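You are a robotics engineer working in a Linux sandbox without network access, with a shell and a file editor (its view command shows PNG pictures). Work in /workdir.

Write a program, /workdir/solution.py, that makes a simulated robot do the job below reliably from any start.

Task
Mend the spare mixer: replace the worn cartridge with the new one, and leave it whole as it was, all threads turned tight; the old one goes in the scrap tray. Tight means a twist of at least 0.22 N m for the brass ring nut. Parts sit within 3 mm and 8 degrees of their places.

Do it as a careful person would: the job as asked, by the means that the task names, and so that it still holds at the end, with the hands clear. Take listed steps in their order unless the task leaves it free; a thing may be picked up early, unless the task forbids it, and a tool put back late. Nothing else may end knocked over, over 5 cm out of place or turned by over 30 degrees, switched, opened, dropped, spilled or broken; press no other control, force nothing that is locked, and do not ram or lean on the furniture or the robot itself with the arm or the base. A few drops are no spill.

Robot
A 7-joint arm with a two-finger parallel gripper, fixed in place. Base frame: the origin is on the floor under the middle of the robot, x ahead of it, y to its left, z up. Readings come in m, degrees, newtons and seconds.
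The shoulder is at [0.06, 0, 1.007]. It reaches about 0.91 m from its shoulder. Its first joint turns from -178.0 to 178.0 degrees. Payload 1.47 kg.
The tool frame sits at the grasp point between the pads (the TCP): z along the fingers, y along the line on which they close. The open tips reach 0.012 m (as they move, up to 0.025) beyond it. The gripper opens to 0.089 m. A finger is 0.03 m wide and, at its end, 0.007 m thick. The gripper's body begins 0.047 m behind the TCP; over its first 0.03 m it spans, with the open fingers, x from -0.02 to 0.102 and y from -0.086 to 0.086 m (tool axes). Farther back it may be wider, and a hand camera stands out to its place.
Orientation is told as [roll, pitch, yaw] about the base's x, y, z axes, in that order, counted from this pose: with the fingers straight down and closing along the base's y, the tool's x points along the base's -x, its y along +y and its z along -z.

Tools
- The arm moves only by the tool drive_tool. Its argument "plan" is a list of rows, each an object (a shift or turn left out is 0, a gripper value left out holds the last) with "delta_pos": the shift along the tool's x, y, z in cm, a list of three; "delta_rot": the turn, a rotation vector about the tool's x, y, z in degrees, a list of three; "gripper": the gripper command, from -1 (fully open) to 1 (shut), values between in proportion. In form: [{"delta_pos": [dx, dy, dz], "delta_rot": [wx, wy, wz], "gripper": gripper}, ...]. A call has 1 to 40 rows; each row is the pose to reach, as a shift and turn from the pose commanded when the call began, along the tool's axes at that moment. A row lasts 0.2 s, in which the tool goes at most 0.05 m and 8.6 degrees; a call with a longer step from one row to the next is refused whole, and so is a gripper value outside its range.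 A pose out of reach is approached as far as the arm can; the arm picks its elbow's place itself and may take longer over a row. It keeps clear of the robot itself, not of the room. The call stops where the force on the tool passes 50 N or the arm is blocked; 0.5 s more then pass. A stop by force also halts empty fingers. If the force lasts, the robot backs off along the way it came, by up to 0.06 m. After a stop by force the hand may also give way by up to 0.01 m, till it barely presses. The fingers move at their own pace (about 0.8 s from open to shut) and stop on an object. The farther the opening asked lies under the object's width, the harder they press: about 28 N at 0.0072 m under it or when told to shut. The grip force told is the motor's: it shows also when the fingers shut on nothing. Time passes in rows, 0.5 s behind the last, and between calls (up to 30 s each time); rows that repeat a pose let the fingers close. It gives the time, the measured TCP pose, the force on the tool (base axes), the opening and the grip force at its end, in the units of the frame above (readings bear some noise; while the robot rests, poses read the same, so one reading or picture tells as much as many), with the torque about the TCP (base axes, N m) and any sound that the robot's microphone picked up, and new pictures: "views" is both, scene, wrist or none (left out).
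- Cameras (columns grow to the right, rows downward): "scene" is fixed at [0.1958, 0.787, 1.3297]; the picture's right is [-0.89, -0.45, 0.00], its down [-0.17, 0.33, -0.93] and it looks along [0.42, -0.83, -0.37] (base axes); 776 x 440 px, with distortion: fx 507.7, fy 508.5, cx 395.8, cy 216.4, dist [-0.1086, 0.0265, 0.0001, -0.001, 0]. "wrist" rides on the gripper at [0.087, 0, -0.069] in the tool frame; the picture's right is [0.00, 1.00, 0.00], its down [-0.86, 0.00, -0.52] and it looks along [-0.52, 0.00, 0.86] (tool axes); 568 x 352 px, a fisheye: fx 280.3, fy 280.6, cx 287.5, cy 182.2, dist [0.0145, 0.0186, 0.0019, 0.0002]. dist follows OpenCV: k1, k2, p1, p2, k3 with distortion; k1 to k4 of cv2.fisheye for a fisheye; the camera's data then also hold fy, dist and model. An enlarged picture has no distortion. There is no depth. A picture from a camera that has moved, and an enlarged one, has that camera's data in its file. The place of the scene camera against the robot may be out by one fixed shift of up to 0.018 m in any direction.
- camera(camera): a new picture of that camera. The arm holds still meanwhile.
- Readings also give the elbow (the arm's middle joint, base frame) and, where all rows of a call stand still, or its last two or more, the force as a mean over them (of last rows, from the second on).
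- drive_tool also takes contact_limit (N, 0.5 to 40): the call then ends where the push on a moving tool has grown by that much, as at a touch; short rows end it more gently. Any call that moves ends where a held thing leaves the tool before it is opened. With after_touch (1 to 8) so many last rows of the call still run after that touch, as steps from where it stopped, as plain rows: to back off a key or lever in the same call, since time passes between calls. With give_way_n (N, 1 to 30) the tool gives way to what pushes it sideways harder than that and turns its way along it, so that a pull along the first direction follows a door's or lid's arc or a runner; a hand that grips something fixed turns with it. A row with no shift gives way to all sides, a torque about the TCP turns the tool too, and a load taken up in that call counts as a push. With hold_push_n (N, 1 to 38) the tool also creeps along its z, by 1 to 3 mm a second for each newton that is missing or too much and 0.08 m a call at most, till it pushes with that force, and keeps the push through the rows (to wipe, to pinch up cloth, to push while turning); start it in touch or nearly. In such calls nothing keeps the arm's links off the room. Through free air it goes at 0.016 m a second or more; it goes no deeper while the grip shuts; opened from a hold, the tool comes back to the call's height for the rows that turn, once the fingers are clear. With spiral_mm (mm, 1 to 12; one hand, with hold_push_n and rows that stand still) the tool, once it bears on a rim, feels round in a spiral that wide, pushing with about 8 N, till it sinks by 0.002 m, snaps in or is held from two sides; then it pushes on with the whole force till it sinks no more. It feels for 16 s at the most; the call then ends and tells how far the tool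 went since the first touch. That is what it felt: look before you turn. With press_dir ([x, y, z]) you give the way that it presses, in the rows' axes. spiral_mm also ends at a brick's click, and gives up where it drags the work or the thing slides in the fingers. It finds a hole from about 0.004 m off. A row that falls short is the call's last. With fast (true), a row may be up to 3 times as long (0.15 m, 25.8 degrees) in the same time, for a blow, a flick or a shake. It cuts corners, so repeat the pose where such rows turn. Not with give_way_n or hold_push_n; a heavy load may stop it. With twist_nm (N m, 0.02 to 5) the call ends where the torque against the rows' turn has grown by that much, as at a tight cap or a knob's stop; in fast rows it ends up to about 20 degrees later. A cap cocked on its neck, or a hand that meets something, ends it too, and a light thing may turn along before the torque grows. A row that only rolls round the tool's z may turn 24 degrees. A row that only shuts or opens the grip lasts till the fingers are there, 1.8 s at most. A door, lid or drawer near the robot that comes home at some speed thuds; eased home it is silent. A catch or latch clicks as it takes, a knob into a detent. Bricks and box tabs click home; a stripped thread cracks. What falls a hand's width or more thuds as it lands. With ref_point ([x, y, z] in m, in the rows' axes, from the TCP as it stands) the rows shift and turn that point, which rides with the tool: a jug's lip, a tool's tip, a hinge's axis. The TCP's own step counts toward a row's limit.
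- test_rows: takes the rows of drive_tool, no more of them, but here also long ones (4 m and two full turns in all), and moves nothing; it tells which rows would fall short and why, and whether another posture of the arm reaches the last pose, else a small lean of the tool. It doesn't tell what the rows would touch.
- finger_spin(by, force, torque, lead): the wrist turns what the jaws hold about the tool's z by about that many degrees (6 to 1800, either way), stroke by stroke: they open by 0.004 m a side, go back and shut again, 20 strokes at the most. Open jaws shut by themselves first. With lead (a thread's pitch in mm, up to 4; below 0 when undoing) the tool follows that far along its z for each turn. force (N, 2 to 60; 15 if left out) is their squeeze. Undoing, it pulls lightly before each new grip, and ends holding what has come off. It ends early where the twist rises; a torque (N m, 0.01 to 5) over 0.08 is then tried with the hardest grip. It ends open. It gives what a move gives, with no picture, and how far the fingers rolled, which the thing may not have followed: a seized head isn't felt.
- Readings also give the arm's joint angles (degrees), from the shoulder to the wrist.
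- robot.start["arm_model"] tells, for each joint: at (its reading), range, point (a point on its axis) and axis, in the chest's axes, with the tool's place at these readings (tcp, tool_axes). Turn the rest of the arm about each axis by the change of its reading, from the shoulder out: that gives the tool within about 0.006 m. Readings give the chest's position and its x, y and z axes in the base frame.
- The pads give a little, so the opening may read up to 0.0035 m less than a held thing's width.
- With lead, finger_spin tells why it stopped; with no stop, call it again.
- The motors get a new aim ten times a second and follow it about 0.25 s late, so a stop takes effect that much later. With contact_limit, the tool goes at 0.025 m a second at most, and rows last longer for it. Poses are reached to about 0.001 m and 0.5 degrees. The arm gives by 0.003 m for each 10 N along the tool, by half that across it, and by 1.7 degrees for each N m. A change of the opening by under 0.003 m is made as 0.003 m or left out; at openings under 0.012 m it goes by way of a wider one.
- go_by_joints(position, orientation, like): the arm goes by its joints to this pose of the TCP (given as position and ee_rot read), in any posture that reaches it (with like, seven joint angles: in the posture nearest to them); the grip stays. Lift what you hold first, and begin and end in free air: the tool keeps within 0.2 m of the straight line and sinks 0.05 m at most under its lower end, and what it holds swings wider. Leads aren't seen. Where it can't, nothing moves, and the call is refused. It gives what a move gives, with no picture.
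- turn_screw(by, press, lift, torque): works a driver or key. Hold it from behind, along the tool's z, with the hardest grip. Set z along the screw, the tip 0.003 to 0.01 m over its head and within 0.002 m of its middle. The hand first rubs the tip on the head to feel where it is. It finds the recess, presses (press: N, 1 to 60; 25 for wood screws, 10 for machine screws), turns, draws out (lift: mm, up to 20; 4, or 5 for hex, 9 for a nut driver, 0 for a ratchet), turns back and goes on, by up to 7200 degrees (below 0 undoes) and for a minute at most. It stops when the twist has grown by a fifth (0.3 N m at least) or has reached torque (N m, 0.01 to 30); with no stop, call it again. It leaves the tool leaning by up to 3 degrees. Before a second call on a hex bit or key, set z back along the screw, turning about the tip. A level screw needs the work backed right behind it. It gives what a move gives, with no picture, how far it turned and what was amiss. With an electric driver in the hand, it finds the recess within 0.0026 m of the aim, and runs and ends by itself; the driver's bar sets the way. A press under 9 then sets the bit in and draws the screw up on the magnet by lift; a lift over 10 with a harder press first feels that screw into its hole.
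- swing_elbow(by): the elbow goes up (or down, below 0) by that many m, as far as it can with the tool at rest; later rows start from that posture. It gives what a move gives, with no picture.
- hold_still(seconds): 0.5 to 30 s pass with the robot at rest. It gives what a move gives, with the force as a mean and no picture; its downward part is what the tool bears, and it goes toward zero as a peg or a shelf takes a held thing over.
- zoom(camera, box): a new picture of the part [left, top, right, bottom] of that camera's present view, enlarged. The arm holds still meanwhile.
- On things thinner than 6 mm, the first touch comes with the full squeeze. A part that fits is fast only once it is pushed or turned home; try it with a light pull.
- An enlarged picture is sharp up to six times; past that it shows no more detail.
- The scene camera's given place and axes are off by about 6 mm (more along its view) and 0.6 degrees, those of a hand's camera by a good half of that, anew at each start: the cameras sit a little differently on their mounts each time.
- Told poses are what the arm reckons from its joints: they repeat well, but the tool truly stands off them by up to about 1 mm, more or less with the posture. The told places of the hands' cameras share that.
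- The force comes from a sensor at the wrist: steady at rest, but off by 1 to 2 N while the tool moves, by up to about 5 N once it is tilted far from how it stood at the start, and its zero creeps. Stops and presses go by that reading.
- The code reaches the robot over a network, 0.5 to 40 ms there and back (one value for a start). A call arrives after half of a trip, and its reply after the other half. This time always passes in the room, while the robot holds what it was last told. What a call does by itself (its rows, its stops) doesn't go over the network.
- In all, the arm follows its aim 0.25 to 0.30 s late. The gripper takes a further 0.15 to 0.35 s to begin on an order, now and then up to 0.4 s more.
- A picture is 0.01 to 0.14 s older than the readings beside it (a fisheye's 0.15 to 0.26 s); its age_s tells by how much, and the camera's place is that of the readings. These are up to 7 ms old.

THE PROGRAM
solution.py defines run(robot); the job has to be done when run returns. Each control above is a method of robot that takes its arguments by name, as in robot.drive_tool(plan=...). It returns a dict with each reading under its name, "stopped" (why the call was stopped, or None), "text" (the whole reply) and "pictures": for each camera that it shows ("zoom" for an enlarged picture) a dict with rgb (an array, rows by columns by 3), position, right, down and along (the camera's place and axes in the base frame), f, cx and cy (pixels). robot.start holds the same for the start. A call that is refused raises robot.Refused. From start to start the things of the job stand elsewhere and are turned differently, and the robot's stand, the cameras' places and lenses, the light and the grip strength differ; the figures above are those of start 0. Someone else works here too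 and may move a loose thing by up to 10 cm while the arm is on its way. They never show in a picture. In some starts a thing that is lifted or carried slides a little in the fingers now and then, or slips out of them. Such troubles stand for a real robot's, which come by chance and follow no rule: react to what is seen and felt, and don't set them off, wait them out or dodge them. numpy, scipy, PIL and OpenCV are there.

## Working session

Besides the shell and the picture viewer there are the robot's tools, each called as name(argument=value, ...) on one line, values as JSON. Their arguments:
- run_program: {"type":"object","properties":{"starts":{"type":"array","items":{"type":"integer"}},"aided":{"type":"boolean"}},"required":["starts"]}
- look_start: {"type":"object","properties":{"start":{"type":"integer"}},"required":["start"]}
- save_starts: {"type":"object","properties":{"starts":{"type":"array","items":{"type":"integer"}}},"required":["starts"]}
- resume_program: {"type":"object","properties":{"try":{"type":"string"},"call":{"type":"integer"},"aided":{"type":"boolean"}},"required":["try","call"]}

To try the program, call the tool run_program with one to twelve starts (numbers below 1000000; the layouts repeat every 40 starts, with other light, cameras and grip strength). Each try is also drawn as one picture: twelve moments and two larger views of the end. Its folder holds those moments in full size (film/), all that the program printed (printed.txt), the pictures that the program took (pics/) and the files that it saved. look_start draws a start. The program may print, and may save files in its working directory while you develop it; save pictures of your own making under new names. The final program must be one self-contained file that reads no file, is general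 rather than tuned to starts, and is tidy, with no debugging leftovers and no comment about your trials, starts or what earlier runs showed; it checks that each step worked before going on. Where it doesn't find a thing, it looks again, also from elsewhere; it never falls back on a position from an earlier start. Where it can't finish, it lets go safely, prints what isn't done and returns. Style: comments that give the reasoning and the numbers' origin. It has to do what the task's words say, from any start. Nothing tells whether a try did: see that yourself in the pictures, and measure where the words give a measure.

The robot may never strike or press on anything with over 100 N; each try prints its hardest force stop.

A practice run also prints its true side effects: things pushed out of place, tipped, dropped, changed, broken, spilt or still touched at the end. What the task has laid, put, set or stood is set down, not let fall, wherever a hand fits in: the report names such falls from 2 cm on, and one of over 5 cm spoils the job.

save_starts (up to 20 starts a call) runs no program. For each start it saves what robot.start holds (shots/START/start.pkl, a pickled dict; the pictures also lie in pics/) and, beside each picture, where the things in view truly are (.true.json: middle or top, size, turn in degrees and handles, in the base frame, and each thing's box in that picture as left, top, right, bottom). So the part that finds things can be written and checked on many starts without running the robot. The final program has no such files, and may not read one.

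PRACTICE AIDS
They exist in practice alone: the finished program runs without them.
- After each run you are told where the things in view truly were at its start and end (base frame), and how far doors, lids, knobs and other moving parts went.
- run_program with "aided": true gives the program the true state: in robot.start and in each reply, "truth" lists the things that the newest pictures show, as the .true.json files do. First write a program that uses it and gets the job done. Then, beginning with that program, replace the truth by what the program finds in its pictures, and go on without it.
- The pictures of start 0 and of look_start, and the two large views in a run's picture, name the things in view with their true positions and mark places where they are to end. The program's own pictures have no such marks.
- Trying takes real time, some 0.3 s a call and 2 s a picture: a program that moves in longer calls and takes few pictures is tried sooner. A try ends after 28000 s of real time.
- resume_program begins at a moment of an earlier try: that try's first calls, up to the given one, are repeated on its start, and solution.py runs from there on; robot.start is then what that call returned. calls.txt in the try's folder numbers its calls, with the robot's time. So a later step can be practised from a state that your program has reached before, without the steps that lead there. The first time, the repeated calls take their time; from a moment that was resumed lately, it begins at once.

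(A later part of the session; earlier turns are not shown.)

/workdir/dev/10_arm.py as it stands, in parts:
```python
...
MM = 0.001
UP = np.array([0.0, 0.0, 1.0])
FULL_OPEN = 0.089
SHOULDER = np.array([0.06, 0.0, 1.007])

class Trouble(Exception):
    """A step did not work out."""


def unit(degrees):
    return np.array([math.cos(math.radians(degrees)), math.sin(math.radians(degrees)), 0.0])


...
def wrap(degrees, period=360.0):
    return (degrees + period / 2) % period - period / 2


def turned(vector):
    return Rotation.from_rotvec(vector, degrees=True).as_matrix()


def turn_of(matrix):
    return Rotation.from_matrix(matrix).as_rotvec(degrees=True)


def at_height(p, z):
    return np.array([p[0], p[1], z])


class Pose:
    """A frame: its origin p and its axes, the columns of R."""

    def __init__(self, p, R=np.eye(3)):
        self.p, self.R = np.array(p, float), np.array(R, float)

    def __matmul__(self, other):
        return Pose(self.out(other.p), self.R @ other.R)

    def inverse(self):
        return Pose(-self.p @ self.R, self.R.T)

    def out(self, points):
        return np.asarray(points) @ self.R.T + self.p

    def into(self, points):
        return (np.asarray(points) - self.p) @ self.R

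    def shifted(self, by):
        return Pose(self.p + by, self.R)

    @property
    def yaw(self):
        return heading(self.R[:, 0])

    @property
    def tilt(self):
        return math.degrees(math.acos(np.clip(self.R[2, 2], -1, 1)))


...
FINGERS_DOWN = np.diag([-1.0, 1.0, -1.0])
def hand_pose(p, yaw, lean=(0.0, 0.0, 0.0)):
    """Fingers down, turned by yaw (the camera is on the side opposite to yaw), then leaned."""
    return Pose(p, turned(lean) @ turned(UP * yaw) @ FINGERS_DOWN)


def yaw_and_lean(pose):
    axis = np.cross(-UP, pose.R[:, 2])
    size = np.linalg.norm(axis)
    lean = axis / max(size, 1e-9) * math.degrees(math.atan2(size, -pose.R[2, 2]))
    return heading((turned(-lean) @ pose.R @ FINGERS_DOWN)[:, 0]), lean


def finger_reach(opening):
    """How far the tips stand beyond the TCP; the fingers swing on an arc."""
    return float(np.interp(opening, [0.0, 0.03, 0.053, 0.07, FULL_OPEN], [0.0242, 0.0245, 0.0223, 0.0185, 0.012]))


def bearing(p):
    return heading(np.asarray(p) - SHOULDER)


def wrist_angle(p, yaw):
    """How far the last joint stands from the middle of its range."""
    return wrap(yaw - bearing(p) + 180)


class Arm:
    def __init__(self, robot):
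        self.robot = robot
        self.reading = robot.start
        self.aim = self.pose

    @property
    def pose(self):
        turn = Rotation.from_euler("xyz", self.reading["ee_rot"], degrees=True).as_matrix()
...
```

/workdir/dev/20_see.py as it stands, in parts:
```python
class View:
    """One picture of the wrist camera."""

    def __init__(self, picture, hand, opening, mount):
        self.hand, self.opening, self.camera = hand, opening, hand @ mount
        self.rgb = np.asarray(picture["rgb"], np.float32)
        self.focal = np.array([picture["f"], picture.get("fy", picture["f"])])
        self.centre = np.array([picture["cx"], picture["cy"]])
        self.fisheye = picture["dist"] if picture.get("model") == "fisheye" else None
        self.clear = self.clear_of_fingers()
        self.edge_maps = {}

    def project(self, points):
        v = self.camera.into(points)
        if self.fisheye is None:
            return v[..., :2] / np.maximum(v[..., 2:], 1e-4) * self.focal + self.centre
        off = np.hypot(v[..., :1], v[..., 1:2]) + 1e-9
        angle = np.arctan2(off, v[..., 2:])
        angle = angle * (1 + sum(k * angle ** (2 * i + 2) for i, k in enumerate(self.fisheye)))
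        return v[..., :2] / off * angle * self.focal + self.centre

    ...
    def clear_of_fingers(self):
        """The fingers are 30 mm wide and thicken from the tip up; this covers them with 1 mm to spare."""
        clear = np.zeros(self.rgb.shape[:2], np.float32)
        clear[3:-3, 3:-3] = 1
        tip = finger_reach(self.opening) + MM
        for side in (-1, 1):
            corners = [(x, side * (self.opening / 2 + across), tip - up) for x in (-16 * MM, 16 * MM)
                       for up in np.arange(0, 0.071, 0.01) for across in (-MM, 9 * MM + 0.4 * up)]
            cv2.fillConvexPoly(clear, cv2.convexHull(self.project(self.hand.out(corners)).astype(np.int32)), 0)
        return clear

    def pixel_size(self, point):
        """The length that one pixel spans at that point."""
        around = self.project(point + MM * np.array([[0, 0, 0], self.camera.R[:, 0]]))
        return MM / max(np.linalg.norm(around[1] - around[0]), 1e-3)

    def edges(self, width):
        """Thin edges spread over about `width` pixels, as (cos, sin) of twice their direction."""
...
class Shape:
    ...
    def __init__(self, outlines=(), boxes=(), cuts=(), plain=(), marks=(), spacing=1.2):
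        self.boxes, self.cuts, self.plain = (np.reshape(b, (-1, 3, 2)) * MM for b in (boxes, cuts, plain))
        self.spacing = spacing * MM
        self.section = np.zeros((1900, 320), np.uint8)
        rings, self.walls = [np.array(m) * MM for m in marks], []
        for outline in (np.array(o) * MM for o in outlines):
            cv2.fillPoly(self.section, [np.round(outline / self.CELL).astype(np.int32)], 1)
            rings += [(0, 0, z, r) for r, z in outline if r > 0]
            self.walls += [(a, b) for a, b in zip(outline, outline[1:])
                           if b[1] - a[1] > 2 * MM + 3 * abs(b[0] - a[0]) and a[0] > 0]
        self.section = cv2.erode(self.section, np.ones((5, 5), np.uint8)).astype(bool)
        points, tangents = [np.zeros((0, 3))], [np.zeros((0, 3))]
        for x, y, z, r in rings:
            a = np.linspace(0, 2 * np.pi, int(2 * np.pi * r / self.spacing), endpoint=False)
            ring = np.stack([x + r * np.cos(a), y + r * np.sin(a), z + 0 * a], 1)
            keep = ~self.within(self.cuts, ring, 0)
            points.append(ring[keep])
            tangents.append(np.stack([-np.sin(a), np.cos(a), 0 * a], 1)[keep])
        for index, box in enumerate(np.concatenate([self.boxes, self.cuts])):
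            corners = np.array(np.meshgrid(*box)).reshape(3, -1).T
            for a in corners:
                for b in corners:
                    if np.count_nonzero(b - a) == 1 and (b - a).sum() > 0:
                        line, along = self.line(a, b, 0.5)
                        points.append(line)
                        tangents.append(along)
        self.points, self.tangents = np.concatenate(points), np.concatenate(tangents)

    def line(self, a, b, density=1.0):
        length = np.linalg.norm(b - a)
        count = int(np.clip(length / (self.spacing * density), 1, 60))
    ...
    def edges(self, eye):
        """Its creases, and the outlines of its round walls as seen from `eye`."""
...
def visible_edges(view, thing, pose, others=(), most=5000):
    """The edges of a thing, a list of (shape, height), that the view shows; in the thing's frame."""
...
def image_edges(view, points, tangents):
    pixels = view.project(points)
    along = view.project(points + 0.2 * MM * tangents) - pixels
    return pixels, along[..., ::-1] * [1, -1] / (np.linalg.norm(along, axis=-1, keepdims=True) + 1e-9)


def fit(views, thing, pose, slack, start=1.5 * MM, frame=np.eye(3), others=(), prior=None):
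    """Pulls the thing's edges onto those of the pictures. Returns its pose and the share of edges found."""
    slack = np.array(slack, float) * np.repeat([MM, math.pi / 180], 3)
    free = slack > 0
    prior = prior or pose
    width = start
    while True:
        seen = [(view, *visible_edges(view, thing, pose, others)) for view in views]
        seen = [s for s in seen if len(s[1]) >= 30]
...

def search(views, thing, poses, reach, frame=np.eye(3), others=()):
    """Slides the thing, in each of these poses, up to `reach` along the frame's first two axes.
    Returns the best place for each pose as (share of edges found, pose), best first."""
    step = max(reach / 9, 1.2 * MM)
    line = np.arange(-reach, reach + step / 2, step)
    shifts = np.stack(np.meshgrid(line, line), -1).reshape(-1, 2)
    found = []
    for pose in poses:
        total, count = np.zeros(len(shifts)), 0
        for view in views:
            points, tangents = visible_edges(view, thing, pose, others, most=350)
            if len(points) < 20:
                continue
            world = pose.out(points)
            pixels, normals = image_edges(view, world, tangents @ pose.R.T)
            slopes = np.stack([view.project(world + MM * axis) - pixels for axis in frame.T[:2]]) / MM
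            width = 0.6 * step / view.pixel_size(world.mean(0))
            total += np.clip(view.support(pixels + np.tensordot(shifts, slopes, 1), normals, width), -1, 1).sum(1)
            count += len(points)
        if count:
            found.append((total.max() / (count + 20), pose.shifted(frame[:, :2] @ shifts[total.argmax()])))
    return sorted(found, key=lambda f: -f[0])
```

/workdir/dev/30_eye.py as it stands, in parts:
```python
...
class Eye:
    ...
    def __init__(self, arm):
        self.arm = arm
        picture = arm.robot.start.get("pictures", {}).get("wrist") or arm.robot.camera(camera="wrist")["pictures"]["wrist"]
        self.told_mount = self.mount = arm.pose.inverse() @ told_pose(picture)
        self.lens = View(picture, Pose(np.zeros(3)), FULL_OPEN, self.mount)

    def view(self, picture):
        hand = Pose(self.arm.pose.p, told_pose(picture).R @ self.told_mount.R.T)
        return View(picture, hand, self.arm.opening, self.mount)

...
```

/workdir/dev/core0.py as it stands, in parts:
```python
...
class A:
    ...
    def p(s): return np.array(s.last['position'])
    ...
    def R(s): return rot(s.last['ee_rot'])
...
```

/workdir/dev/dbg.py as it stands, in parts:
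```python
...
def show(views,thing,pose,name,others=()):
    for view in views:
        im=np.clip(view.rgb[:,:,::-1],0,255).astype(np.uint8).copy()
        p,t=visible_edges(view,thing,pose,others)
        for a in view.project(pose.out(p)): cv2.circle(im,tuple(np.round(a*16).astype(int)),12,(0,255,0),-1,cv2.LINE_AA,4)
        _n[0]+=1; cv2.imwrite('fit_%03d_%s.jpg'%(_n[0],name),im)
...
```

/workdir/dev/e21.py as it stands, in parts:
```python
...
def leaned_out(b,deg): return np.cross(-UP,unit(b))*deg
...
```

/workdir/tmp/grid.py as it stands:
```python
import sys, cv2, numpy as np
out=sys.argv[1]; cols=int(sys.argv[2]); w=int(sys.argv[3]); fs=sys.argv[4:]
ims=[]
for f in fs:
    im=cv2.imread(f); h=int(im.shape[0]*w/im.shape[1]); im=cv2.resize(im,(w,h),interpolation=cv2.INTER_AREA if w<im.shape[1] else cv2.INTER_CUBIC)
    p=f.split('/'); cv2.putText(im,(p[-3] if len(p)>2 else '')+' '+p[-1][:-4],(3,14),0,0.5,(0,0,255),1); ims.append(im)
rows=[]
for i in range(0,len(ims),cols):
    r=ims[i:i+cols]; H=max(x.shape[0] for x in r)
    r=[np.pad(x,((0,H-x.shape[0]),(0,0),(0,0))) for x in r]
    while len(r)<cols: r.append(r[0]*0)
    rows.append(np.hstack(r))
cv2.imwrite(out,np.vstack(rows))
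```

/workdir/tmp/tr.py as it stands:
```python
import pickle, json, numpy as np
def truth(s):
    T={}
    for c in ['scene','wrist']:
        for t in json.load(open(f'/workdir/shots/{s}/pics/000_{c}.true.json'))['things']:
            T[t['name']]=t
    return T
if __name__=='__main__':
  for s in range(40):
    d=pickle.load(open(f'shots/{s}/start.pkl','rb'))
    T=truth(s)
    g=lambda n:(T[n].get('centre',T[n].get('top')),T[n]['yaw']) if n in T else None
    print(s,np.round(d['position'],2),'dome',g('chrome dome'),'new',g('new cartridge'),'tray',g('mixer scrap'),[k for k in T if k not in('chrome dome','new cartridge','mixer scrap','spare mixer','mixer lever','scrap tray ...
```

View /workdir/start0/pics/000_scene.png

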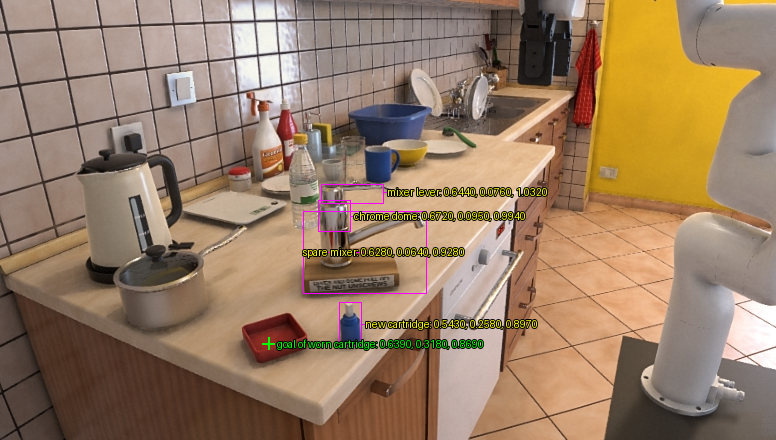

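```bash
cd /workdir && ls runs/030_start41 runs/030_start41/pics && cat tmp/t3.py tmp/t5.py && cat dev/e17.py dev/e19.py dev/e20.py | cut -c1-260 && python tmp/grid.py tmp/g.jpg 3 568 runs/030_start41/pics/*wrist.png runs/030_start54/pics/*wrist.png | head; python -c "
import sys; sys.path.insert(0,'tmp')
from tr import truth
for k,v in truth(0).items(): print(k,v)
"
```

```text
runs/030_start41:
calls.txt
film
film.png
pics
printed.txt
solution.py
survey.pkl

runs/030_start41/pics:
000_scene.json
000_scene.png
000_wrist.json
000_wrist.png
003_wrist.json
003_wrist.png
007_wrist.json
007_wrist.png
010_wrist.json
010_wrist.png
exec(open('/workdir/dev/vlib.py').read())
import time
WHOLE=[(BODY,0),(DOME,0.105),(LEVER,0.154)]
Z={41:.859,42:.859,43:.85,44:.856,47:.865,50:.853,51:.871,54:.868,58:.868,62:.865,67:.856,76:.865}
for s,vs in surveys():
    vs=vs[1:]; z=counter_height(vs); print(round(z,3),end=" "); T=truth(s%40); t=time.time()
    my=T['spare mixer']['yaw']
    tr={'mixer':np.array(T['chrome dome']['centre'])+0.025*unit(my),'cart':np.array(T['new cartridge']['centre']),'tray':np.array(T['mixer scrap']['top'])}
    out=[]
    for name,h,tint,size,y in (('mixer',0.028,(0,3,-3),(0.168,0.119),my),('cart',0.025,(-0.7,0,0.7),(0.035,0.035),0),('tray',0.02,(0.9,-0.9,0),(0.08,0.08),T['mixer scrap']['yaw'])):
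        P=patches(vs,z+h,tint,size)
        out.append((name,[int(np.linalg.norm((p.p-tr[name])[:2])*1000) for p in P],round(wrap(P[0].yaw-y,180 if name=='mixer' else 90))))
        if name=='mixer':
            res=[]
            for p in P:
              for flip in (0,180):
                ps=[upright(at_height(p.p,z)-0.025*unit(p.yaw+flip),p.yaw+flip+d) for d in (-5,0,5)]
                res.append(round(100*np.mean([r[0][0] for r in (search([v],WHOLE,ps,0.018) for v in vs) if r])))
            out.append((round(wrap(P[0].yaw-my)),res))
    print(s,out,round(time.time()-t,1))
exec(open('/workdir/dev/vlib.py').read())
ims=[]
for s,vs in surveys():
    vs=vs[1:]; z=0.865; T=truth(s%40)
    bare=bare_counter(vs,z,np.array(T['chrome dome']['centre'])+0.025*unit(T['spare mixer']['yaw']))
    im=np.zeros(CELLS.shape[:2]+(3,))
    for v in (vs[0],vs[2],vs[1]):
        a,ok=plan(v,z); im[ok]=np.exp(a[ok])-10
    im[bare]*=[0.6,1,0.6]
    ims.append(np.clip(im,0,255).astype(np.uint8)[::-1,::-1,::-1])
mont(ims,3,w=600)
def run(robot):
    arm,eye=begin(robot)
    body=upright([0.67206,0.0943,0.8648],-144.9)
    def rep(t,held):
        r=arm.reading; print(t,np.round(body.into((arm.pose@held).p)*1000,1),r['force'],r['torque'],r['opening'],(r['stopped'] or '')[:50],r.get('heard',''))
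    for shape,name,P,top,gz,w,seat,g in ((DOME,'dome',upright([0.661,-0.119,0.865]),0.912,0.040,0.07,0.105,-180),(LEVER,'lever',upright([0.580,-0.24,0.865],-145),0.891,0.026,0.06,0.154,-145)):
        arm.move(hand_pose(at_height(body.p,1.09),-145)); arm.move(hand_pose(at_height(P.p,1.09),-145))
        vs=tour(eye,P.p,top,(g+60,g),0.05,0.045)
        P,q=fit(vs,[(shape,0)],P,[3,3,2,0,0,4 if shape is LEVER else 0]); print(name,ps(P),q); show(vs,[(shape,0)],P,name)
        arm.move(hand_pose(at_height(P.p,top+0.03),g),w)
        print(arm.settle(hand_pose(P.p+UP*gz,g))); arm.grip(0); arm.rest(); say(arm,'grip')
        held=arm.pose.inverse()@P
        held=inhand(eye,held,shape,0.02,0.05)
        zc=0.865+0.175+gz
        arm.move(hand_pose(at_height(P.p,zc),g)); say(arm,'up')
        arm.move(hand_pose(at_height(body.p,zc),-145)); say(arm,'over')
        held=inhand(eye,held,shape,0.02,0.05)
        Q=Pose(body.out([0,0,0.175]),body.R if shape is LEVER else arm.pose.R@held.R)@held.inverse()
        print(arm.settle(hand_pose(Q.p,yaw_and_lean(Q)[0])))
        st=arm.feel(0.175-seat+0.002,3); rep('touch',held)
        for k in range(10):
            arm.drive([arm.aim.shifted(-UP*0.001)]*3); rep('push',held)
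            if arm.reading['force'][2]>22: break
        tru(robot,'dome','lever')
        arm.aim=arm.pose; arm.drive([arm.aim]*2); rep('relax',held)
        arm.grip(w); arm.move(hand_pose(at_height(body.p,1.09),-145))
    tru(robot,'dome','lever','spare')
def run(robot):
    arm,eye=begin(robot)
    body=upright([0.67206,0.0943,0.8648],-144.9)
    def rep(t,held):
        r=arm.reading; print(t,np.round(body.into((arm.pose@held).p)*1000,1),r['force'],r['torque'],r['opening'],(r['stopped'] or '')[:50],r.get('heard',''))
    def push(held,fs):
        for f in fs:
            arm.drive([arm.aim]*8,hold_push_n=f); rep('push %d'%f,held); arm.aim=Pose(at_height(arm.aim.p,arm.pose.p[2]),arm.aim.R)
            if arm.reading.get('heard'): break
    P=upright([0.58133,-0.23964,0.86485],-145); held=arm.pose.inverse()@P; shape=LEVER; g=-145
    arm.rise(0.01); arm.move(hand_pose([0.66,-0.05,0.90],g)); say(arm,'low')
    zc=0.865+0.18+0.026
    arm.move(hand_pose([0.66,-0.05,zc],g)); say(arm,'up')
    arm.move(hand_pose(at_height(body.p,zc),-145)); say(arm,'over')
    held=inhand(eye,held,shape,0.02,0.05)
    Q=Pose(body.out([0,0,0.175]),body.R)@held.inverse()
    print(arm.settle(hand_pose(Q.p,yaw_and_lean(Q)[0])))
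    st=arm.feel(0.025,3); rep('touch',held)
    push(held,(5,8,11,14,17))
    tru(robot,'dome','lever')
    arm.grip(0.06); arm.move(hand_pose(at_height(body.p,1.08),-145))
    tru(robot,'dome','lever','spare')
def run(robot):
    arm,eye=begin(robot)
    body=upright([0.67206,0.0943,0.8648],-144.9)
    def rep(t):
        r=arm.reading; print(t,np.round(body.into(arm.pose.p)*1000,1),r['force'],r['torque'],r['opening'],(r['stopped'] or '')[:50],r.get('heard',''))
    def push(fs):
        for f in fs:
            arm.drive([arm.aim]*8,hold_push_n=f); rep('push %d'%f); arm.aim=Pose(at_height(arm.aim.p,arm.pose.p[2]),arm.aim.R)
            if arm.reading.get('heard'): break
    def press(top,w,fs):
        arm.move(hand_pose(at_height(body.p,1.085),-145),w); arm.settle(hand_pose(body.p+UP*(top+0.03),-145)); arm.feel(0.012,3); rep('touch'); push(fs)
        arm.rise(0.008); arm.feel(0.015,3); rep('touch again'); arm.rise(0.015)
    def pull(n):
        for k in range(n):
            arm.drive([arm.aim.shifted(UP*0.002)]*2); rep('pull')
            if arm.reading.get('heard'): break
    press(0.181,0.012,(16,19,22,25,28,31,34))
    tru(robot,'dome','lever')
    arm.grip(0.06); arm.settle(hand_pose(body.p+UP*0.178,-145)); arm.grip(0); pull(8); arm.move(hand_pose(body.p+UP*0.21,-145))
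    arm.move(hand_pose([0.66,-0.05,1.075],-145)); arm.move(hand_pose([0.66,-0.05,0.90],-145)); arm.feel(0.02,2); arm.grip(0.06); arm.move(hand_pose([0.66,-0.05,1.085],-145))
    press(0.154,0.026,(12,15,18,21,24,28))
    tru(robot,'dome','lever')
    arm.grip(0.07); arm.settle(hand_pose(body.p+UP*0.145,-145)); arm.grip(0); pull(8)
spare mixer {'name': 'spare mixer', 'centre': [0.628, 0.064, 0.928], 'size': [0.228, 0.12, 0.126], 'yaw': -145.0, 'tilt': 0, 'foot_top_z': [0.865, 0.991], 'box': [150, 204, 254, 283]}
new cartridge {'name': 'new cartridge', 'centre': [0.543, 0.258, 0.897], 'size': [0.03, 0.033, 0.064], 'yaw': 66.0, 'tilt': 0, 'foot_top_z': [0.865, 0.929], 'box': [279, 197, 294, 225]}
chrome dome {'name': 'chrome dome', 'centre': [0.672, 0.095, 0.994], 'size': [0.053, 0.053, 0.047], 'yaw': -145.0, 'tilt': 0, 'foot_top_z': [0.97, 1.017], 'box': [192, 271, 223, 302]}
mixer lever {'name': 'mixer lever', 'centre': [0.644, 0.076, 1.032], 'size': [0.109, 0.042, 0.026], 'yaw': -145.0, 'tilt': 0, 'foot_top_z': [1.019, 1.045], 'box': [182, 288, 216, 313]}
mixer scrap {'name': 'mixer scrap', 'top': [0.639, 0.318, 0.869], 'size': [0.074, 0.074], 'yaw': -32.0}
```

View /workdir/tmp/g.jpg

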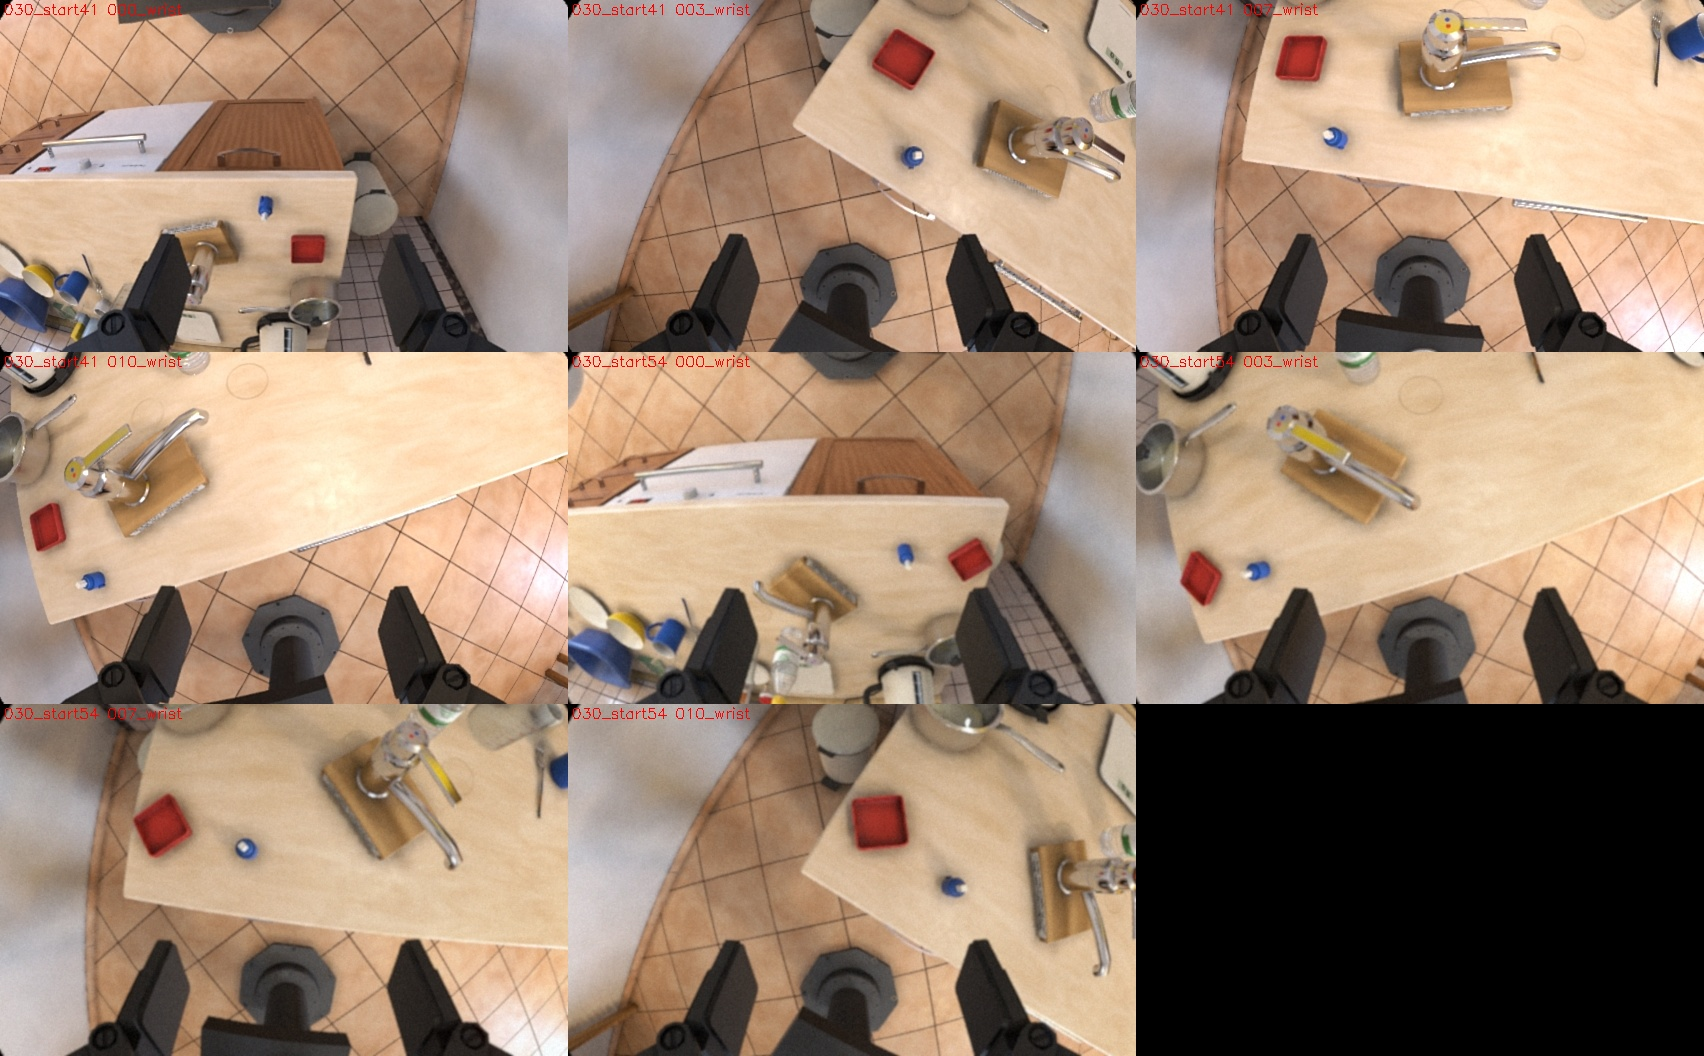

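```bash
cd /workdir && python - <<'E'
import sys; sys.path.insert(0,'tmp')
from tr import truth
import numpy as np, math
for s in range(40):
    T=truth(s)
    m=np.array(T['chrome dome']['centre']); my=T['spare mixer']['yaw']
    c=np.array(T['new cartridge']['centre']); t=np.array(T['mixer scrap']['top'])
    def pol(p): return (round(float(np.hypot(p[0]-0.06,p[1])),3), round(math.degrees(math.atan2(p[1],p[0]-0.06))))
    def loc(p):
        d=p[:2]-m[:2]; a=math.radians(my); return [round(float(d[0]*math.cos(a)+d[1]*math.sin(a)),2), round(float(-d[0]*math.sin(a)+d[1]*math.cos(a)),2)]
    print(s,'mix',pol(m),my,'lever',T.get('mixer lever',{}).get('yaw'),'cart',pol(c),loc(c),'tray',pol(t),loc(t))
E
```

```text
0 mix (0.619, 9) -145.0 lever -145.0 cart (0.548, 28) [0.01, -0.21] tray (0.661, 29) [-0.1, -0.2]
1 mix (0.62, 6) -77.0 lever -77.0 cart (0.536, 23) [-0.17, -0.09] tray (0.698, 25) [-0.23, 0.07]
2 mix (0.509, 2) -85.0 lever -85.0 cart (0.635, 14) [-0.12, 0.12] tray (0.632, 23) [-0.23, 0.09]
3 mix (0.551, -12) -122.0 lever -122.0 cart (0.44, 3) [-0.06, -0.16] tray (0.42, 20) [-0.14, -0.26]
4 mix (0.592, -10) -82.0 lever -82.0 cart (0.516, 15) [-0.25, -0.05] tray (0.599, 15) [-0.25, 0.03]
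5 mix (0.527, 1) -77.0 lever -77.0 cart (0.43, 24) [-0.19, -0.09] tray (0.58, 16) [-0.14, 0.06]
6 mix (0.493, -5) -110.0 lever -110.0 cart (0.384, 18) [-0.11, -0.17] tray (0.486, 30) [-0.25, -0.17]
7 mix (0.443, 0) -62.0 lever -62.0 cart (0.502, 35) [-0.27, 0.11] tray (0.495, 21) [-0.15, 0.1]
8 mix (0.541, 0) -77.0 lever -77.0 cart (0.469, 17) [-0.15, -0.06] tray (0.603, 25) [-0.25, 0.06]
9 mix (0.559, -6) -116.0 lever -116.0 cart (0.487, 26) [-0.19, -0.23] tray (0.59, 12) [-0.17, -0.06]
10 mix (0.449, -10) -81.0 lever -81.0 cart (0.429, 10) [-0.15, 0.0] tray (0.432, 25) [-0.27, -0.01]
11 mix (0.535, -4) -135.0 lever -135.0 cart (0.449, 25) [-0.07, -0.25] tray (0.551, 16) [-0.13, -0.14]
12 mix (0.626, 5) -121.0 lever -121.0 cart (0.521, 21) [-0.05, -0.19] tray (0.689, 18) [-0.15, -0.06]
13 mix (0.507, 3) -92.0 lever -92.0 cart (0.414, 17) [-0.09, -0.11] tray (0.471, 29) [-0.19, -0.1]
14 mix (0.631, -4) -139.0 lever -139.0 cart (0.514, 15) [-0.02, -0.22] tray (0.59, 28) [-0.13, -0.32]
15 mix (0.573, 9) -118.0 lever -118.0 cart (0.509, 27) [-0.07, -0.17] tray (0.632, 23) [-0.15, -0.06]
16 mix (0.579, -9) -67.0 lever -67.0 cart (0.493, 8) [-0.18, -0.02] tray (0.519, 25) [-0.32, 0.03]
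17 mix (0.561, -4) -120.0 lever -120.0 cart (0.49, 21) [-0.13, -0.19] tray (0.576, 19) [-0.18, -0.12]
18 mix (0.635, -12) -115.0 lever -115.0 cart (0.544, 12) [-0.19, -0.18] tray (0.643, 5) [-0.18, -0.06]
19 mix (0.482, -2) -78.0 lever -78.0 cart (0.578, 17) [-0.17, 0.11] tray (0.586, 25) [-0.25, 0.1]
20 mix (0.624, -11) -74.0 lever -74.0 cart (0.647, 1) [-0.11, 0.07] tray (0.515, 17) [-0.29, -0.04]
21 mix (0.584, 2) -112.0 lever -112.0 cart (0.699, 14) [-0.18, 0.03] tray (0.64, 24) [-0.22, -0.09]
22 mix (0.546, 2) -74.0 lever -74.0 cart (0.61, 21) [-0.19, 0.08] tray (0.464, 26) [-0.21, -0.07]
23 mix (0.478, 3) -80.0 lever -80.0 cart (0.456, 18) [-0.12, -0.02] tray (0.549, 17) [-0.13, 0.07]
24 mix (0.536, -3) -74.0 lever -74.0 cart (0.54, 9) [-0.11, 0.03] tray (0.613, 27) [-0.3, 0.09]
25 mix (0.487, -4) -111.0 lever -111.0 cart (0.529, 17) [-0.18, -0.05] tray (0.459, 26) [-0.2, -0.16]
26 mix (0.574, -11) -124.0 lever -124.0 cart (0.482, 22) [-0.17, -0.26] tray (0.582, 10) [-0.18, -0.11]
27 mix (0.559, 38) -29.0 lever -29.0 cart (0.512, 53) [-0.15, -0.01] tray (0.615, 55) [-0.16, 0.1]
28 mix (0.515, 1) -87.0 lever -87.0 cart (0.62, 14) [-0.14, 0.09] tray (0.506, 23) [-0.19, -0.04]
29 mix (0.552, 0) -76.0 lever -76.0 cart (0.494, 25) [-0.22, -0.05] tray (0.588, 24) [-0.23, 0.04]
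30 mix (0.452, -14) -73.0 lever -73.0 cart (0.387, 11) [-0.2, -0.0] tray (0.506, 8) [-0.16, 0.11]
31 mix (0.557, -16) -129.0 lever -129.0 cart (0.428, 1) [-0.06, -0.18] tray (0.535, 2) [-0.14, -0.11]
32 mix (0.496, 12) -85.0 lever -85.0 cart (0.654, 7) [0.04, 0.16] tray (0.629, 26) [-0.16, 0.1]
33 mix (0.633, -6) -87.0 lever -87.0 cart (0.437, 11) [-0.16, -0.19] tray (0.582, 22) [-0.3, -0.08]
34 mix (0.575, -11) -103.0 lever -103.0 cart (0.467, 14) [-0.19, -0.16] tray (0.605, 6) [-0.18, -0.0]
35 mix (0.625, -9) -101.0 lever -101.0 cart (0.568, 21) [-0.28, -0.14] tray (0.636, 9) [-0.2, -0.03]
36 mix (0.567, 7) -77.0 lever -77.0 cart (0.455, 7) [-0.01, -0.11] tray (0.632, 23) [-0.18, 0.06]
37 mix (0.531, -2) -89.0 lever -89.0 cart (0.539, 16) [-0.17, -0.01] tray (0.524, 31) [-0.29, -0.08]
38 mix (0.558, 2) -89.0 lever -89.0 cart (0.49, 17) [-0.13, -0.09] tray (0.595, 17) [-0.16, 0.01]
39 mix (0.598, 6) -103.0 lever -103.0 cart (0.581, 23) [-0.15, -0.1] tray (0.665, 18) [-0.15, 0.0]
```

```bash
cd /workdir && mkdir -p old && cp -r dev old/dev_a && mv dev/e*.py dev/core0.py old/ && python - <<'E'
import re
s=open('dev/10_arm.py').read()
i=s.index('class Arm:')
s=s[:i].replace('''class Trouble(Exception):
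    """A step did not work out."""
''','''class Trouble(Exception):
    """A step did not work out."""


class Dropped(Trouble):
    """What the fingers held has left them."""
''')+'''def leaned_out(p, degrees):
    """The turn that swings the finger tips away from the robot."""
    return np.cross(-UP, unit(bearing(p))) * degrees


def reaches(hand):
    """The wrist, 0.2975 m behind the TCP, gets 0.7375 m from the shoulder; 3 mm are kept in hand."""
    return np.linalg.norm(hand.out([0, 0, -0.2975]) - SHOULDER) < 0.7345


def within_reach(hand):
    """The same place, with the hand leaned out as far as it takes to get there."""
    for degrees in range(0, 45, 2):
        leaned = Pose(hand.p, turned(leaned_out(hand.p, degrees)) @ hand.R)
        if reaches(leaned):
            return leaned
    raise Trouble("a place is out of reach")


class Arm:
    """Moves in base coordinates. The robot takes steps from its last aim, so that aim is kept here."""

    def __init__(self, robot):
        self.robot = robot
        self.reading = robot.start
        self.aim = self.pose
        self.held_width = None

    @property
    def pose(self):
        turn = Rotation.from_euler("xyz", self.reading["ee_rot"], degrees=True).as_matrix()
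        return Pose(self.reading["position"], turn @ FINGERS_DOWN)

    @property
    def opening(self):
        return self.reading["opening"]

    def note(self, reading):
        self.reading = reading
        if self.held_width and ("left the tool" in (reading["stopped"] or "") or self.opening < self.held_width / 2):
            self.held_width, self.aim = None, self.pose
            raise Dropped("it left the fingers")

    def drive(self, poses, opening=None, **options):
        rows = []
        for pose in poses:
            step = self.aim.inverse() @ pose
            rows.append({"delta_pos": (step.p * 100).tolist(), "delta_rot": turn_of(step.R).tolist()})
        if opening is not None:
            rows[0]["gripper"] = float(np.clip(1 - 2 * opening / FULL_OPEN, -1, 1))
        self.note(self.robot.drive_tool(plan=rows, **options))
        self.aim = poses[-1]
        return self.reading["stopped"]

    @staticmethod
    def line(start, goal, step):
        """Rows from start to goal; the hand turns the way that keeps the last joint off its ends."""
        (yaw0, lean0), (yaw1, lean1) = yaw_and_lean(start), yaw_and_lean(goal)
        sweep = wrist_angle(goal.p, yaw1) - wrist_angle(start.p, yaw0) + wrap(bearing(goal.p) - bearing(start.p))
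        count = max(1, math.ceil(np.linalg.norm(goal.p - start.p) / step),
                    math.ceil((abs(sweep) + np.linalg.norm(lean1 - lean0)) / 8))
        return [hand_pose(start.p + (goal.p - start.p) * s, yaw0 + sweep * s, lean0 + (lean1 - lean0) * s)
                for s in np.arange(1, count + 1) / count]

    def move(self, *goals, opening=None, step=0.04):
        """Straight lines through free air; each corner is repeated, so that it is not cut."""
        poses = []
        for start, goal in zip((self.aim, *goals), goals):
            poses += self.line(start, goal, step) + [goal]
        for first in range(0, len(poses), 40):
            stopped = self.drive(poses[first:first + 40], opening)
            if stopped or np.linalg.norm(self.pose.p - self.aim.p) > 12 * MM:
                self.aim = self.pose
                raise Trouble("the arm did not get through (%s)" % (stopped or "out of reach"))

    def swing(self, goal):
        """A free move that also puts the elbow up, clear of the counter."""
        angles = Rotation.from_matrix(goal.R @ FINGERS_DOWN).as_euler("xyz", degrees=True)
        like = [bearing(goal.p), 0, 0, 80, 0, 80, -wrist_angle(goal.p, yaw_and_lean(goal)[0])]
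        self.note(self.robot.go_by_joints(position=goal.p.tolist(), orientation=angles.tolist(), like=like))
        self.aim = self.pose

    def settle(self, goal):
        """The joints stick by up to 0.7 mm, but alike on a like approach: so come again, aiming off by the miss."""
        run_up = 4 * MM * (unit(bearing(goal.p) + 90) + UP * 0.5)
        aim = goal
        self.move(aim.shifted(run_up))
        for gain in (1.0, 0.6, 0.6, 0.6, 0.6):
            self.drive([aim.shifted(run_up), aim.shifted(run_up), aim, aim])
            miss, askew = goal.p - self.pose.p, turn_of(goal.R @ self.pose.R.T)
            if np.linalg.norm(miss[:2]) < 0.3 * MM and abs(miss[2]) < MM and np.linalg.norm(askew) < 0.5:
                break
            aim = Pose(aim.p + miss * gain, turned(askew * gain) @ aim.R)
        log("  settle", np.round(miss * 1000, 1), np.round(askew, 1))  #dbg

    def feel(self, depth, limit=3.0, step=0.004):
        """Goes down by `depth` (up, below 0) or until it is held back by `limit` newtons. Tells whether it was."""
        start = self.aim
        count = min(40, math.ceil(abs(depth) / step))
        stopped = self.drive([start.shifted(-UP * depth * (i + 1) / count) for i in range(count)], contact_limit=limit)
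        if stopped:
            self.aim = Pose(at_height(start.p, self.pose.p[2]), start.R)
        return bool(stopped)

    def push(self, force, rows=8, **options):
        self.drive([self.aim] * rows, hold_push_n=force, press_dir=(-UP @ self.aim.R).tolist(), **options)
        self.aim = self.pose

    def rest(self):
        self.note(self.robot.hold_still(seconds=0.6))

    def rise(self, by, step=0.03):
        self.move(within_reach(self.aim.shifted(UP * by)), step=step)

    def open(self, opening):
        self.held_width = None
        self.drive([self.aim], opening)

    def shut_on(self, width):
        """The pads give by up to 3.5 mm, which the opening reads too little."""
        self.drive([self.aim], 0.0)
        if not -4.5 * MM < self.opening - width < 2.5 * MM:
            raise Trouble("the fingers shut to %.0f mm, not on %.0f mm" % (self.opening / MM, width / MM))
        self.held_width = width

    def roll(self, by, pitch=0.0, step=20.0, **options):
        """Turns about the vertical, anticlockwise from above, along a thread of that pitch."""
        start = self.aim
        count = math.ceil(abs(by) / step)

        def along(angle):
            return Pose(start.p + UP * pitch * angle / 360, turned(UP * angle) @ start.R)

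        stopped = self.drive([along(by * (i + 1) / count) for i in range(count)], **options)
        if stopped:
            by = by / 2 + wrap(self.pose.yaw - start.yaw - by / 2)
            self.aim = along(by)
        return by, stopped
'''
open('dev/10_arm.py','w').write(s)

s=open('dev/20_see.py').read()
s=s.replace('''    def __init__(self, picture, hand, opening, mount):
        self.hand, self.opening, self.camera = hand, opening, hand @ mount
''','''    def __init__(self, picture, hand, opening, eye):
        self.hand, self.opening, self.eye = hand, opening, eye
''').replace('''    def project(self, points):
        v = self''','''    @property
    def camera(self):
        return self.hand @ self.eye.mount

    def project(self, points):
        v = self''')
s=s.replace('''        """The fingers are 30 mm wide and thicken from the tip up; this covers them with 1 mm to spare."""
        clear = np.zeros(self.rgb.shape[:2], np.float32)
        clear[3:-3, 3:-3] = 1
        tip = finger_reach(self.opening) + MM
        for side in (-1, 1):
            corners = [(x, side * (self.opening / 2 + across), tip - up) for x in (-16 * MM, 16 * MM)
                       for up in np.arange(0, 0.071, 0.01) for across in (-MM, 9 * MM + 0.4 * up)]
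''','''        """The fingers are 30 mm wide and thicken from the tip up; the margin is the doubt in the camera's place."""
        clear = np.zeros(self.rgb.shape[:2], np.float32)
        clear[3:-3, 3:-3] = 1
        margin = self.eye.doubt
        tip = finger_reach(self.opening) + margin
        for side in (-1, 1):
            corners = [(x * (15 * MM + margin), side * (self.opening / 2 + across), tip - up) for x in (-1, 1)
                       for up in np.arange(0, 0.071, 0.01) for across in (-margin, 8 * MM + 0.4 * up + margin)]
''')
s=s.replace('''        self.points, self.tangents = np.concatenate(points), np.concatenate(tangents)
''','''        self.points, self.tangents = np.concatenate(points), np.concatenate(tangents)
        inner = [np.array(np.meshgrid(*np.linspace(*box.T, 9).T)).reshape(3, -1).T for box in self.plain]
        self.bulk = np.concatenate([self.points[::4]] + inner)
''')
i=s.index('def fit('); j=s.index('def search(')
s=s[:i]+'''def fit(views, thing, pose, slack, start=1.5 * MM, frame=np.eye(3), others=(), mount_slack=(0,) * 6):
    """Pulls the thing's edges onto those of the pictures, from coarse to fine. `slack` tells how far it is
    likely to be off along and about the frame's axes (mm, degrees; 0 holds it fast), `mount_slack` the same
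    for the camera on the hand. Returns its pose and the share of its edges that the pictures show."""
    slack = np.array([*slack, *mount_slack], float) * np.tile(np.repeat([MM, math.pi / 180], 3), 2)
    free = slack > 0
    eye, strayed, width = views[0].eye, np.zeros(12), start
    while True:
        seen = [(view, *visible_edges(view, thing, pose, others)) for view in views]
        seen = [s for s in seen if len(s[1]) >= 30]
        if not seen:
            return pose, 0.0
        finest = max(0.12 * MM, min(view.pixel_size(pose.out(points.mean(0))) for view, points, _ in seen))
        for _ in range(6):
            stiffness = np.diag(slack[free] ** -2.0)
            pull = -stiffness @ strayed[free]
            support = []
            for view, points, tangents in seen:
                world = pose.out(points)
                pixels, normals = image_edges(view, world, tangents @ pose.R.T)
                spread = view.edges(width / view.pixel_size(world.mean(0)))[1]
                before, here, after = (np.maximum(view.support(pixels + normals * spread * s, normals, spread), 0)
                                       for s in (-0.5, 0, 0.5))
                shift = np.stack([((view.project(world + 0.1 * MM * axis) - pixels) * normals).sum(1)
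                                  for axis in np.eye(3)], 1) / (0.1 * MM)
                effect = np.hstack([shift @ frame, np.cross(world - pose.p, shift) @ frame, -shift @ view.hand.R,
                                    -np.cross(world - view.camera.p, shift) @ view.hand.R])[:, free]
                trust = 0.1 / spread ** 2 / np.maximum(here, 1)
                stiffness = stiffness + effect.T @ (effect * (here * trust)[:, None])
                pull = pull + effect.T @ ((after - before) * spread * trust)
                support.append(np.minimum(here, 1))
            step = np.zeros(12)
            step[free] = 1.4 * np.linalg.solve(stiffness, pull)
            strayed += step
            pose = Pose(pose.p + frame @ step[:3], turned(np.degrees(frame @ step[3:6])) @ pose.R)
            eye.mount = Pose(eye.mount.p + step[6:9], turned(np.degrees(step[9:])) @ eye.mount.R)
        if width <= finest * 1.2:
            return pose, float(np.concatenate(support).mean())
        width = max(width / 2, finest)


'''+s[j:]
open('dev/20_see.py','w').write(s)

s=open('dev/30_eye.py').read()
s=s.replace('''        self.lens = View(picture, Pose(np.zeros(3)), FULL_OPEN, self.mount)
''','''        self.doubt = 7 * MM
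        self.lens = View(picture, Pose(np.zeros(3)), FULL_OPEN, self)
''').replace('''        return View(picture, hand, self.arm.opening, self.mount)''','''        keep(picture, hand, self)  #dbg
        return View(picture, hand, self.arm.opening, self)''')
open('dev/30_eye.py','w').write(s)
E
grep -n "zoom" runs/025_start0/calls.txt | head -3; python - <<'E'
import json,glob
f=sorted(glob.glob('/workdir/runs/025_start0/pics/*zoom*.json'))[-1]; print(open(f).read())
import cv2; print(cv2.imread(f[:-5]+'.png').shape)
E
tail -30 runs/023_start0/printed.txt | cut -c1-200; tail -12 runs/023_start0/calls.txt | cut -c1-200
```

```text
3:3 4.2 s zoom
5:5 7.2 s zoom
7:7 10.1 s zoom
{"position": [0.6522, -0.1903, 0.9603], "right": [0.5736, -0.8192, -0.0026], "down": [-0.6976, -0.4901, 0.5227], "along": [-0.4295, -0.298, -0.8525], "f": 535.1, "cx": 286.4, "cy": 166.4, "age_s": 0.2}
(568, 568, 3)
      [0.07, 0.15, -0.08] []
step z 1012.0 aim -9.7 yaw -9.1 [0.3, -0.6, -0.3] [-0.06, 0.01, 0.19] 0.0455  
      [0.0, -0.04, 0.13] [('spare', -145.0), ('brass', -12.0)]
step z 1012.0 aim -10.7 yaw -10.2 [0.3, -0.3, -0.6] [-0.01, 0.01, 0.22] 0.0451  
      [0.08, 0.04, 0.08] []
step z 1012.0 aim -11.7 yaw -11.3 [-0.3, -0.4, 0.2] [-0.38, 0.01, 0.2] 0.0451  
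      [0.08, -0.04, -0.07] []
step z 1012.0 aim -12.7 yaw -12.2 [-0.3, 0.4, 0.2] [-0.32, 0.06, 0.27] 0.0451  
      [-0.05, 0.2, -0.14] [('spare', -145.0), ('brass', -14.0)]
step z 1012.0 aim -13.7 yaw -13.2 [-0.8, -0.4, 0.3] [-0.35, -0.04, 0.18] 0.0451  
      [0.09, 0.17, -0.14] []
step z 1012.0 aim -14.7 yaw -14.1 [1.0, -0.9, 0.0] [0.51, -0.02, 0.2] 0.0451  
      [0.2, -0.02, -0.18] []
step z 1011.9 aim -15.7 yaw -15.1 [0.8, -1.1, -0.1] [0.51, -0.03, 0.25] 0.0451  
      [0.31, 0.23, -0.04] [('spare', -145.0), ('brass', -16.0)]
step z 1011.9 aim -16.7 yaw -16.1 [0.2, 0.4, -0.2] [-0.33, 0.13, 0.35] 0.0451  
      [0.07, -0.1, -0.11] []
step z 1011.8 aim -17.7 yaw -17.0 [0.4, -1.1, -0.2] [0.54, -0.15, 0.24] 0.0451  
      [0.2, 0.13, 0.15] []
step z 1011.7 aim -18.7 yaw -17.9 [0.3, -0.5, -0.3] [0.42, -0.2, 0.31] 0.0451  
      [0.18, -0.08, -0.14] [('spare', -145.0), ('brass', -18.0)]
step z 1011.6 aim -19.7 yaw -18.8 [1.1, 0.2, -0.5] [0.05, -0.14, 0.48] 0.0451  
      [0.41, 0.18, -0.12] []
step z 1011.5 aim -20.7 yaw -19.8 [-1.2, -1.3, 0.9] [-0.08, 0.13, 0.42] 0.0451  
      [0.17, 0.24, 0.33] []
step z 1011.4 aim -21.7 yaw -20.8 [-1.4, -1.5, -0.4] [0.44, -0.22, 0.25] 0.0451  
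      [0.03, 0.13, 0.26] [('spare', -145.0), ('brass', -20.0)]
step z 1011.6 aim -22.7 yaw -21.8 [-2.2, -1.7, 0.6] [0.1, 0.12, 0.34] 0.0451  
      [0.33, 0.09, 0.22] []
body [672.06, 94.3, 864.76] yaw -144.9 tilt 0.0 0.6539209511592325
487 689.3 s drive_tool
488 690.4 s hold_still
489 691.4 s hold_still
490 692.4 s hold_still
491 693.5 s drive_tool
492 694.8 s drive_tool
493 699.2 s drive_tool
494 700.3 s hold_still
495 700.3 s zoom
496 703.2 s drive_tool
497 704.3 s hold_still
498 704.3 s zoom
```

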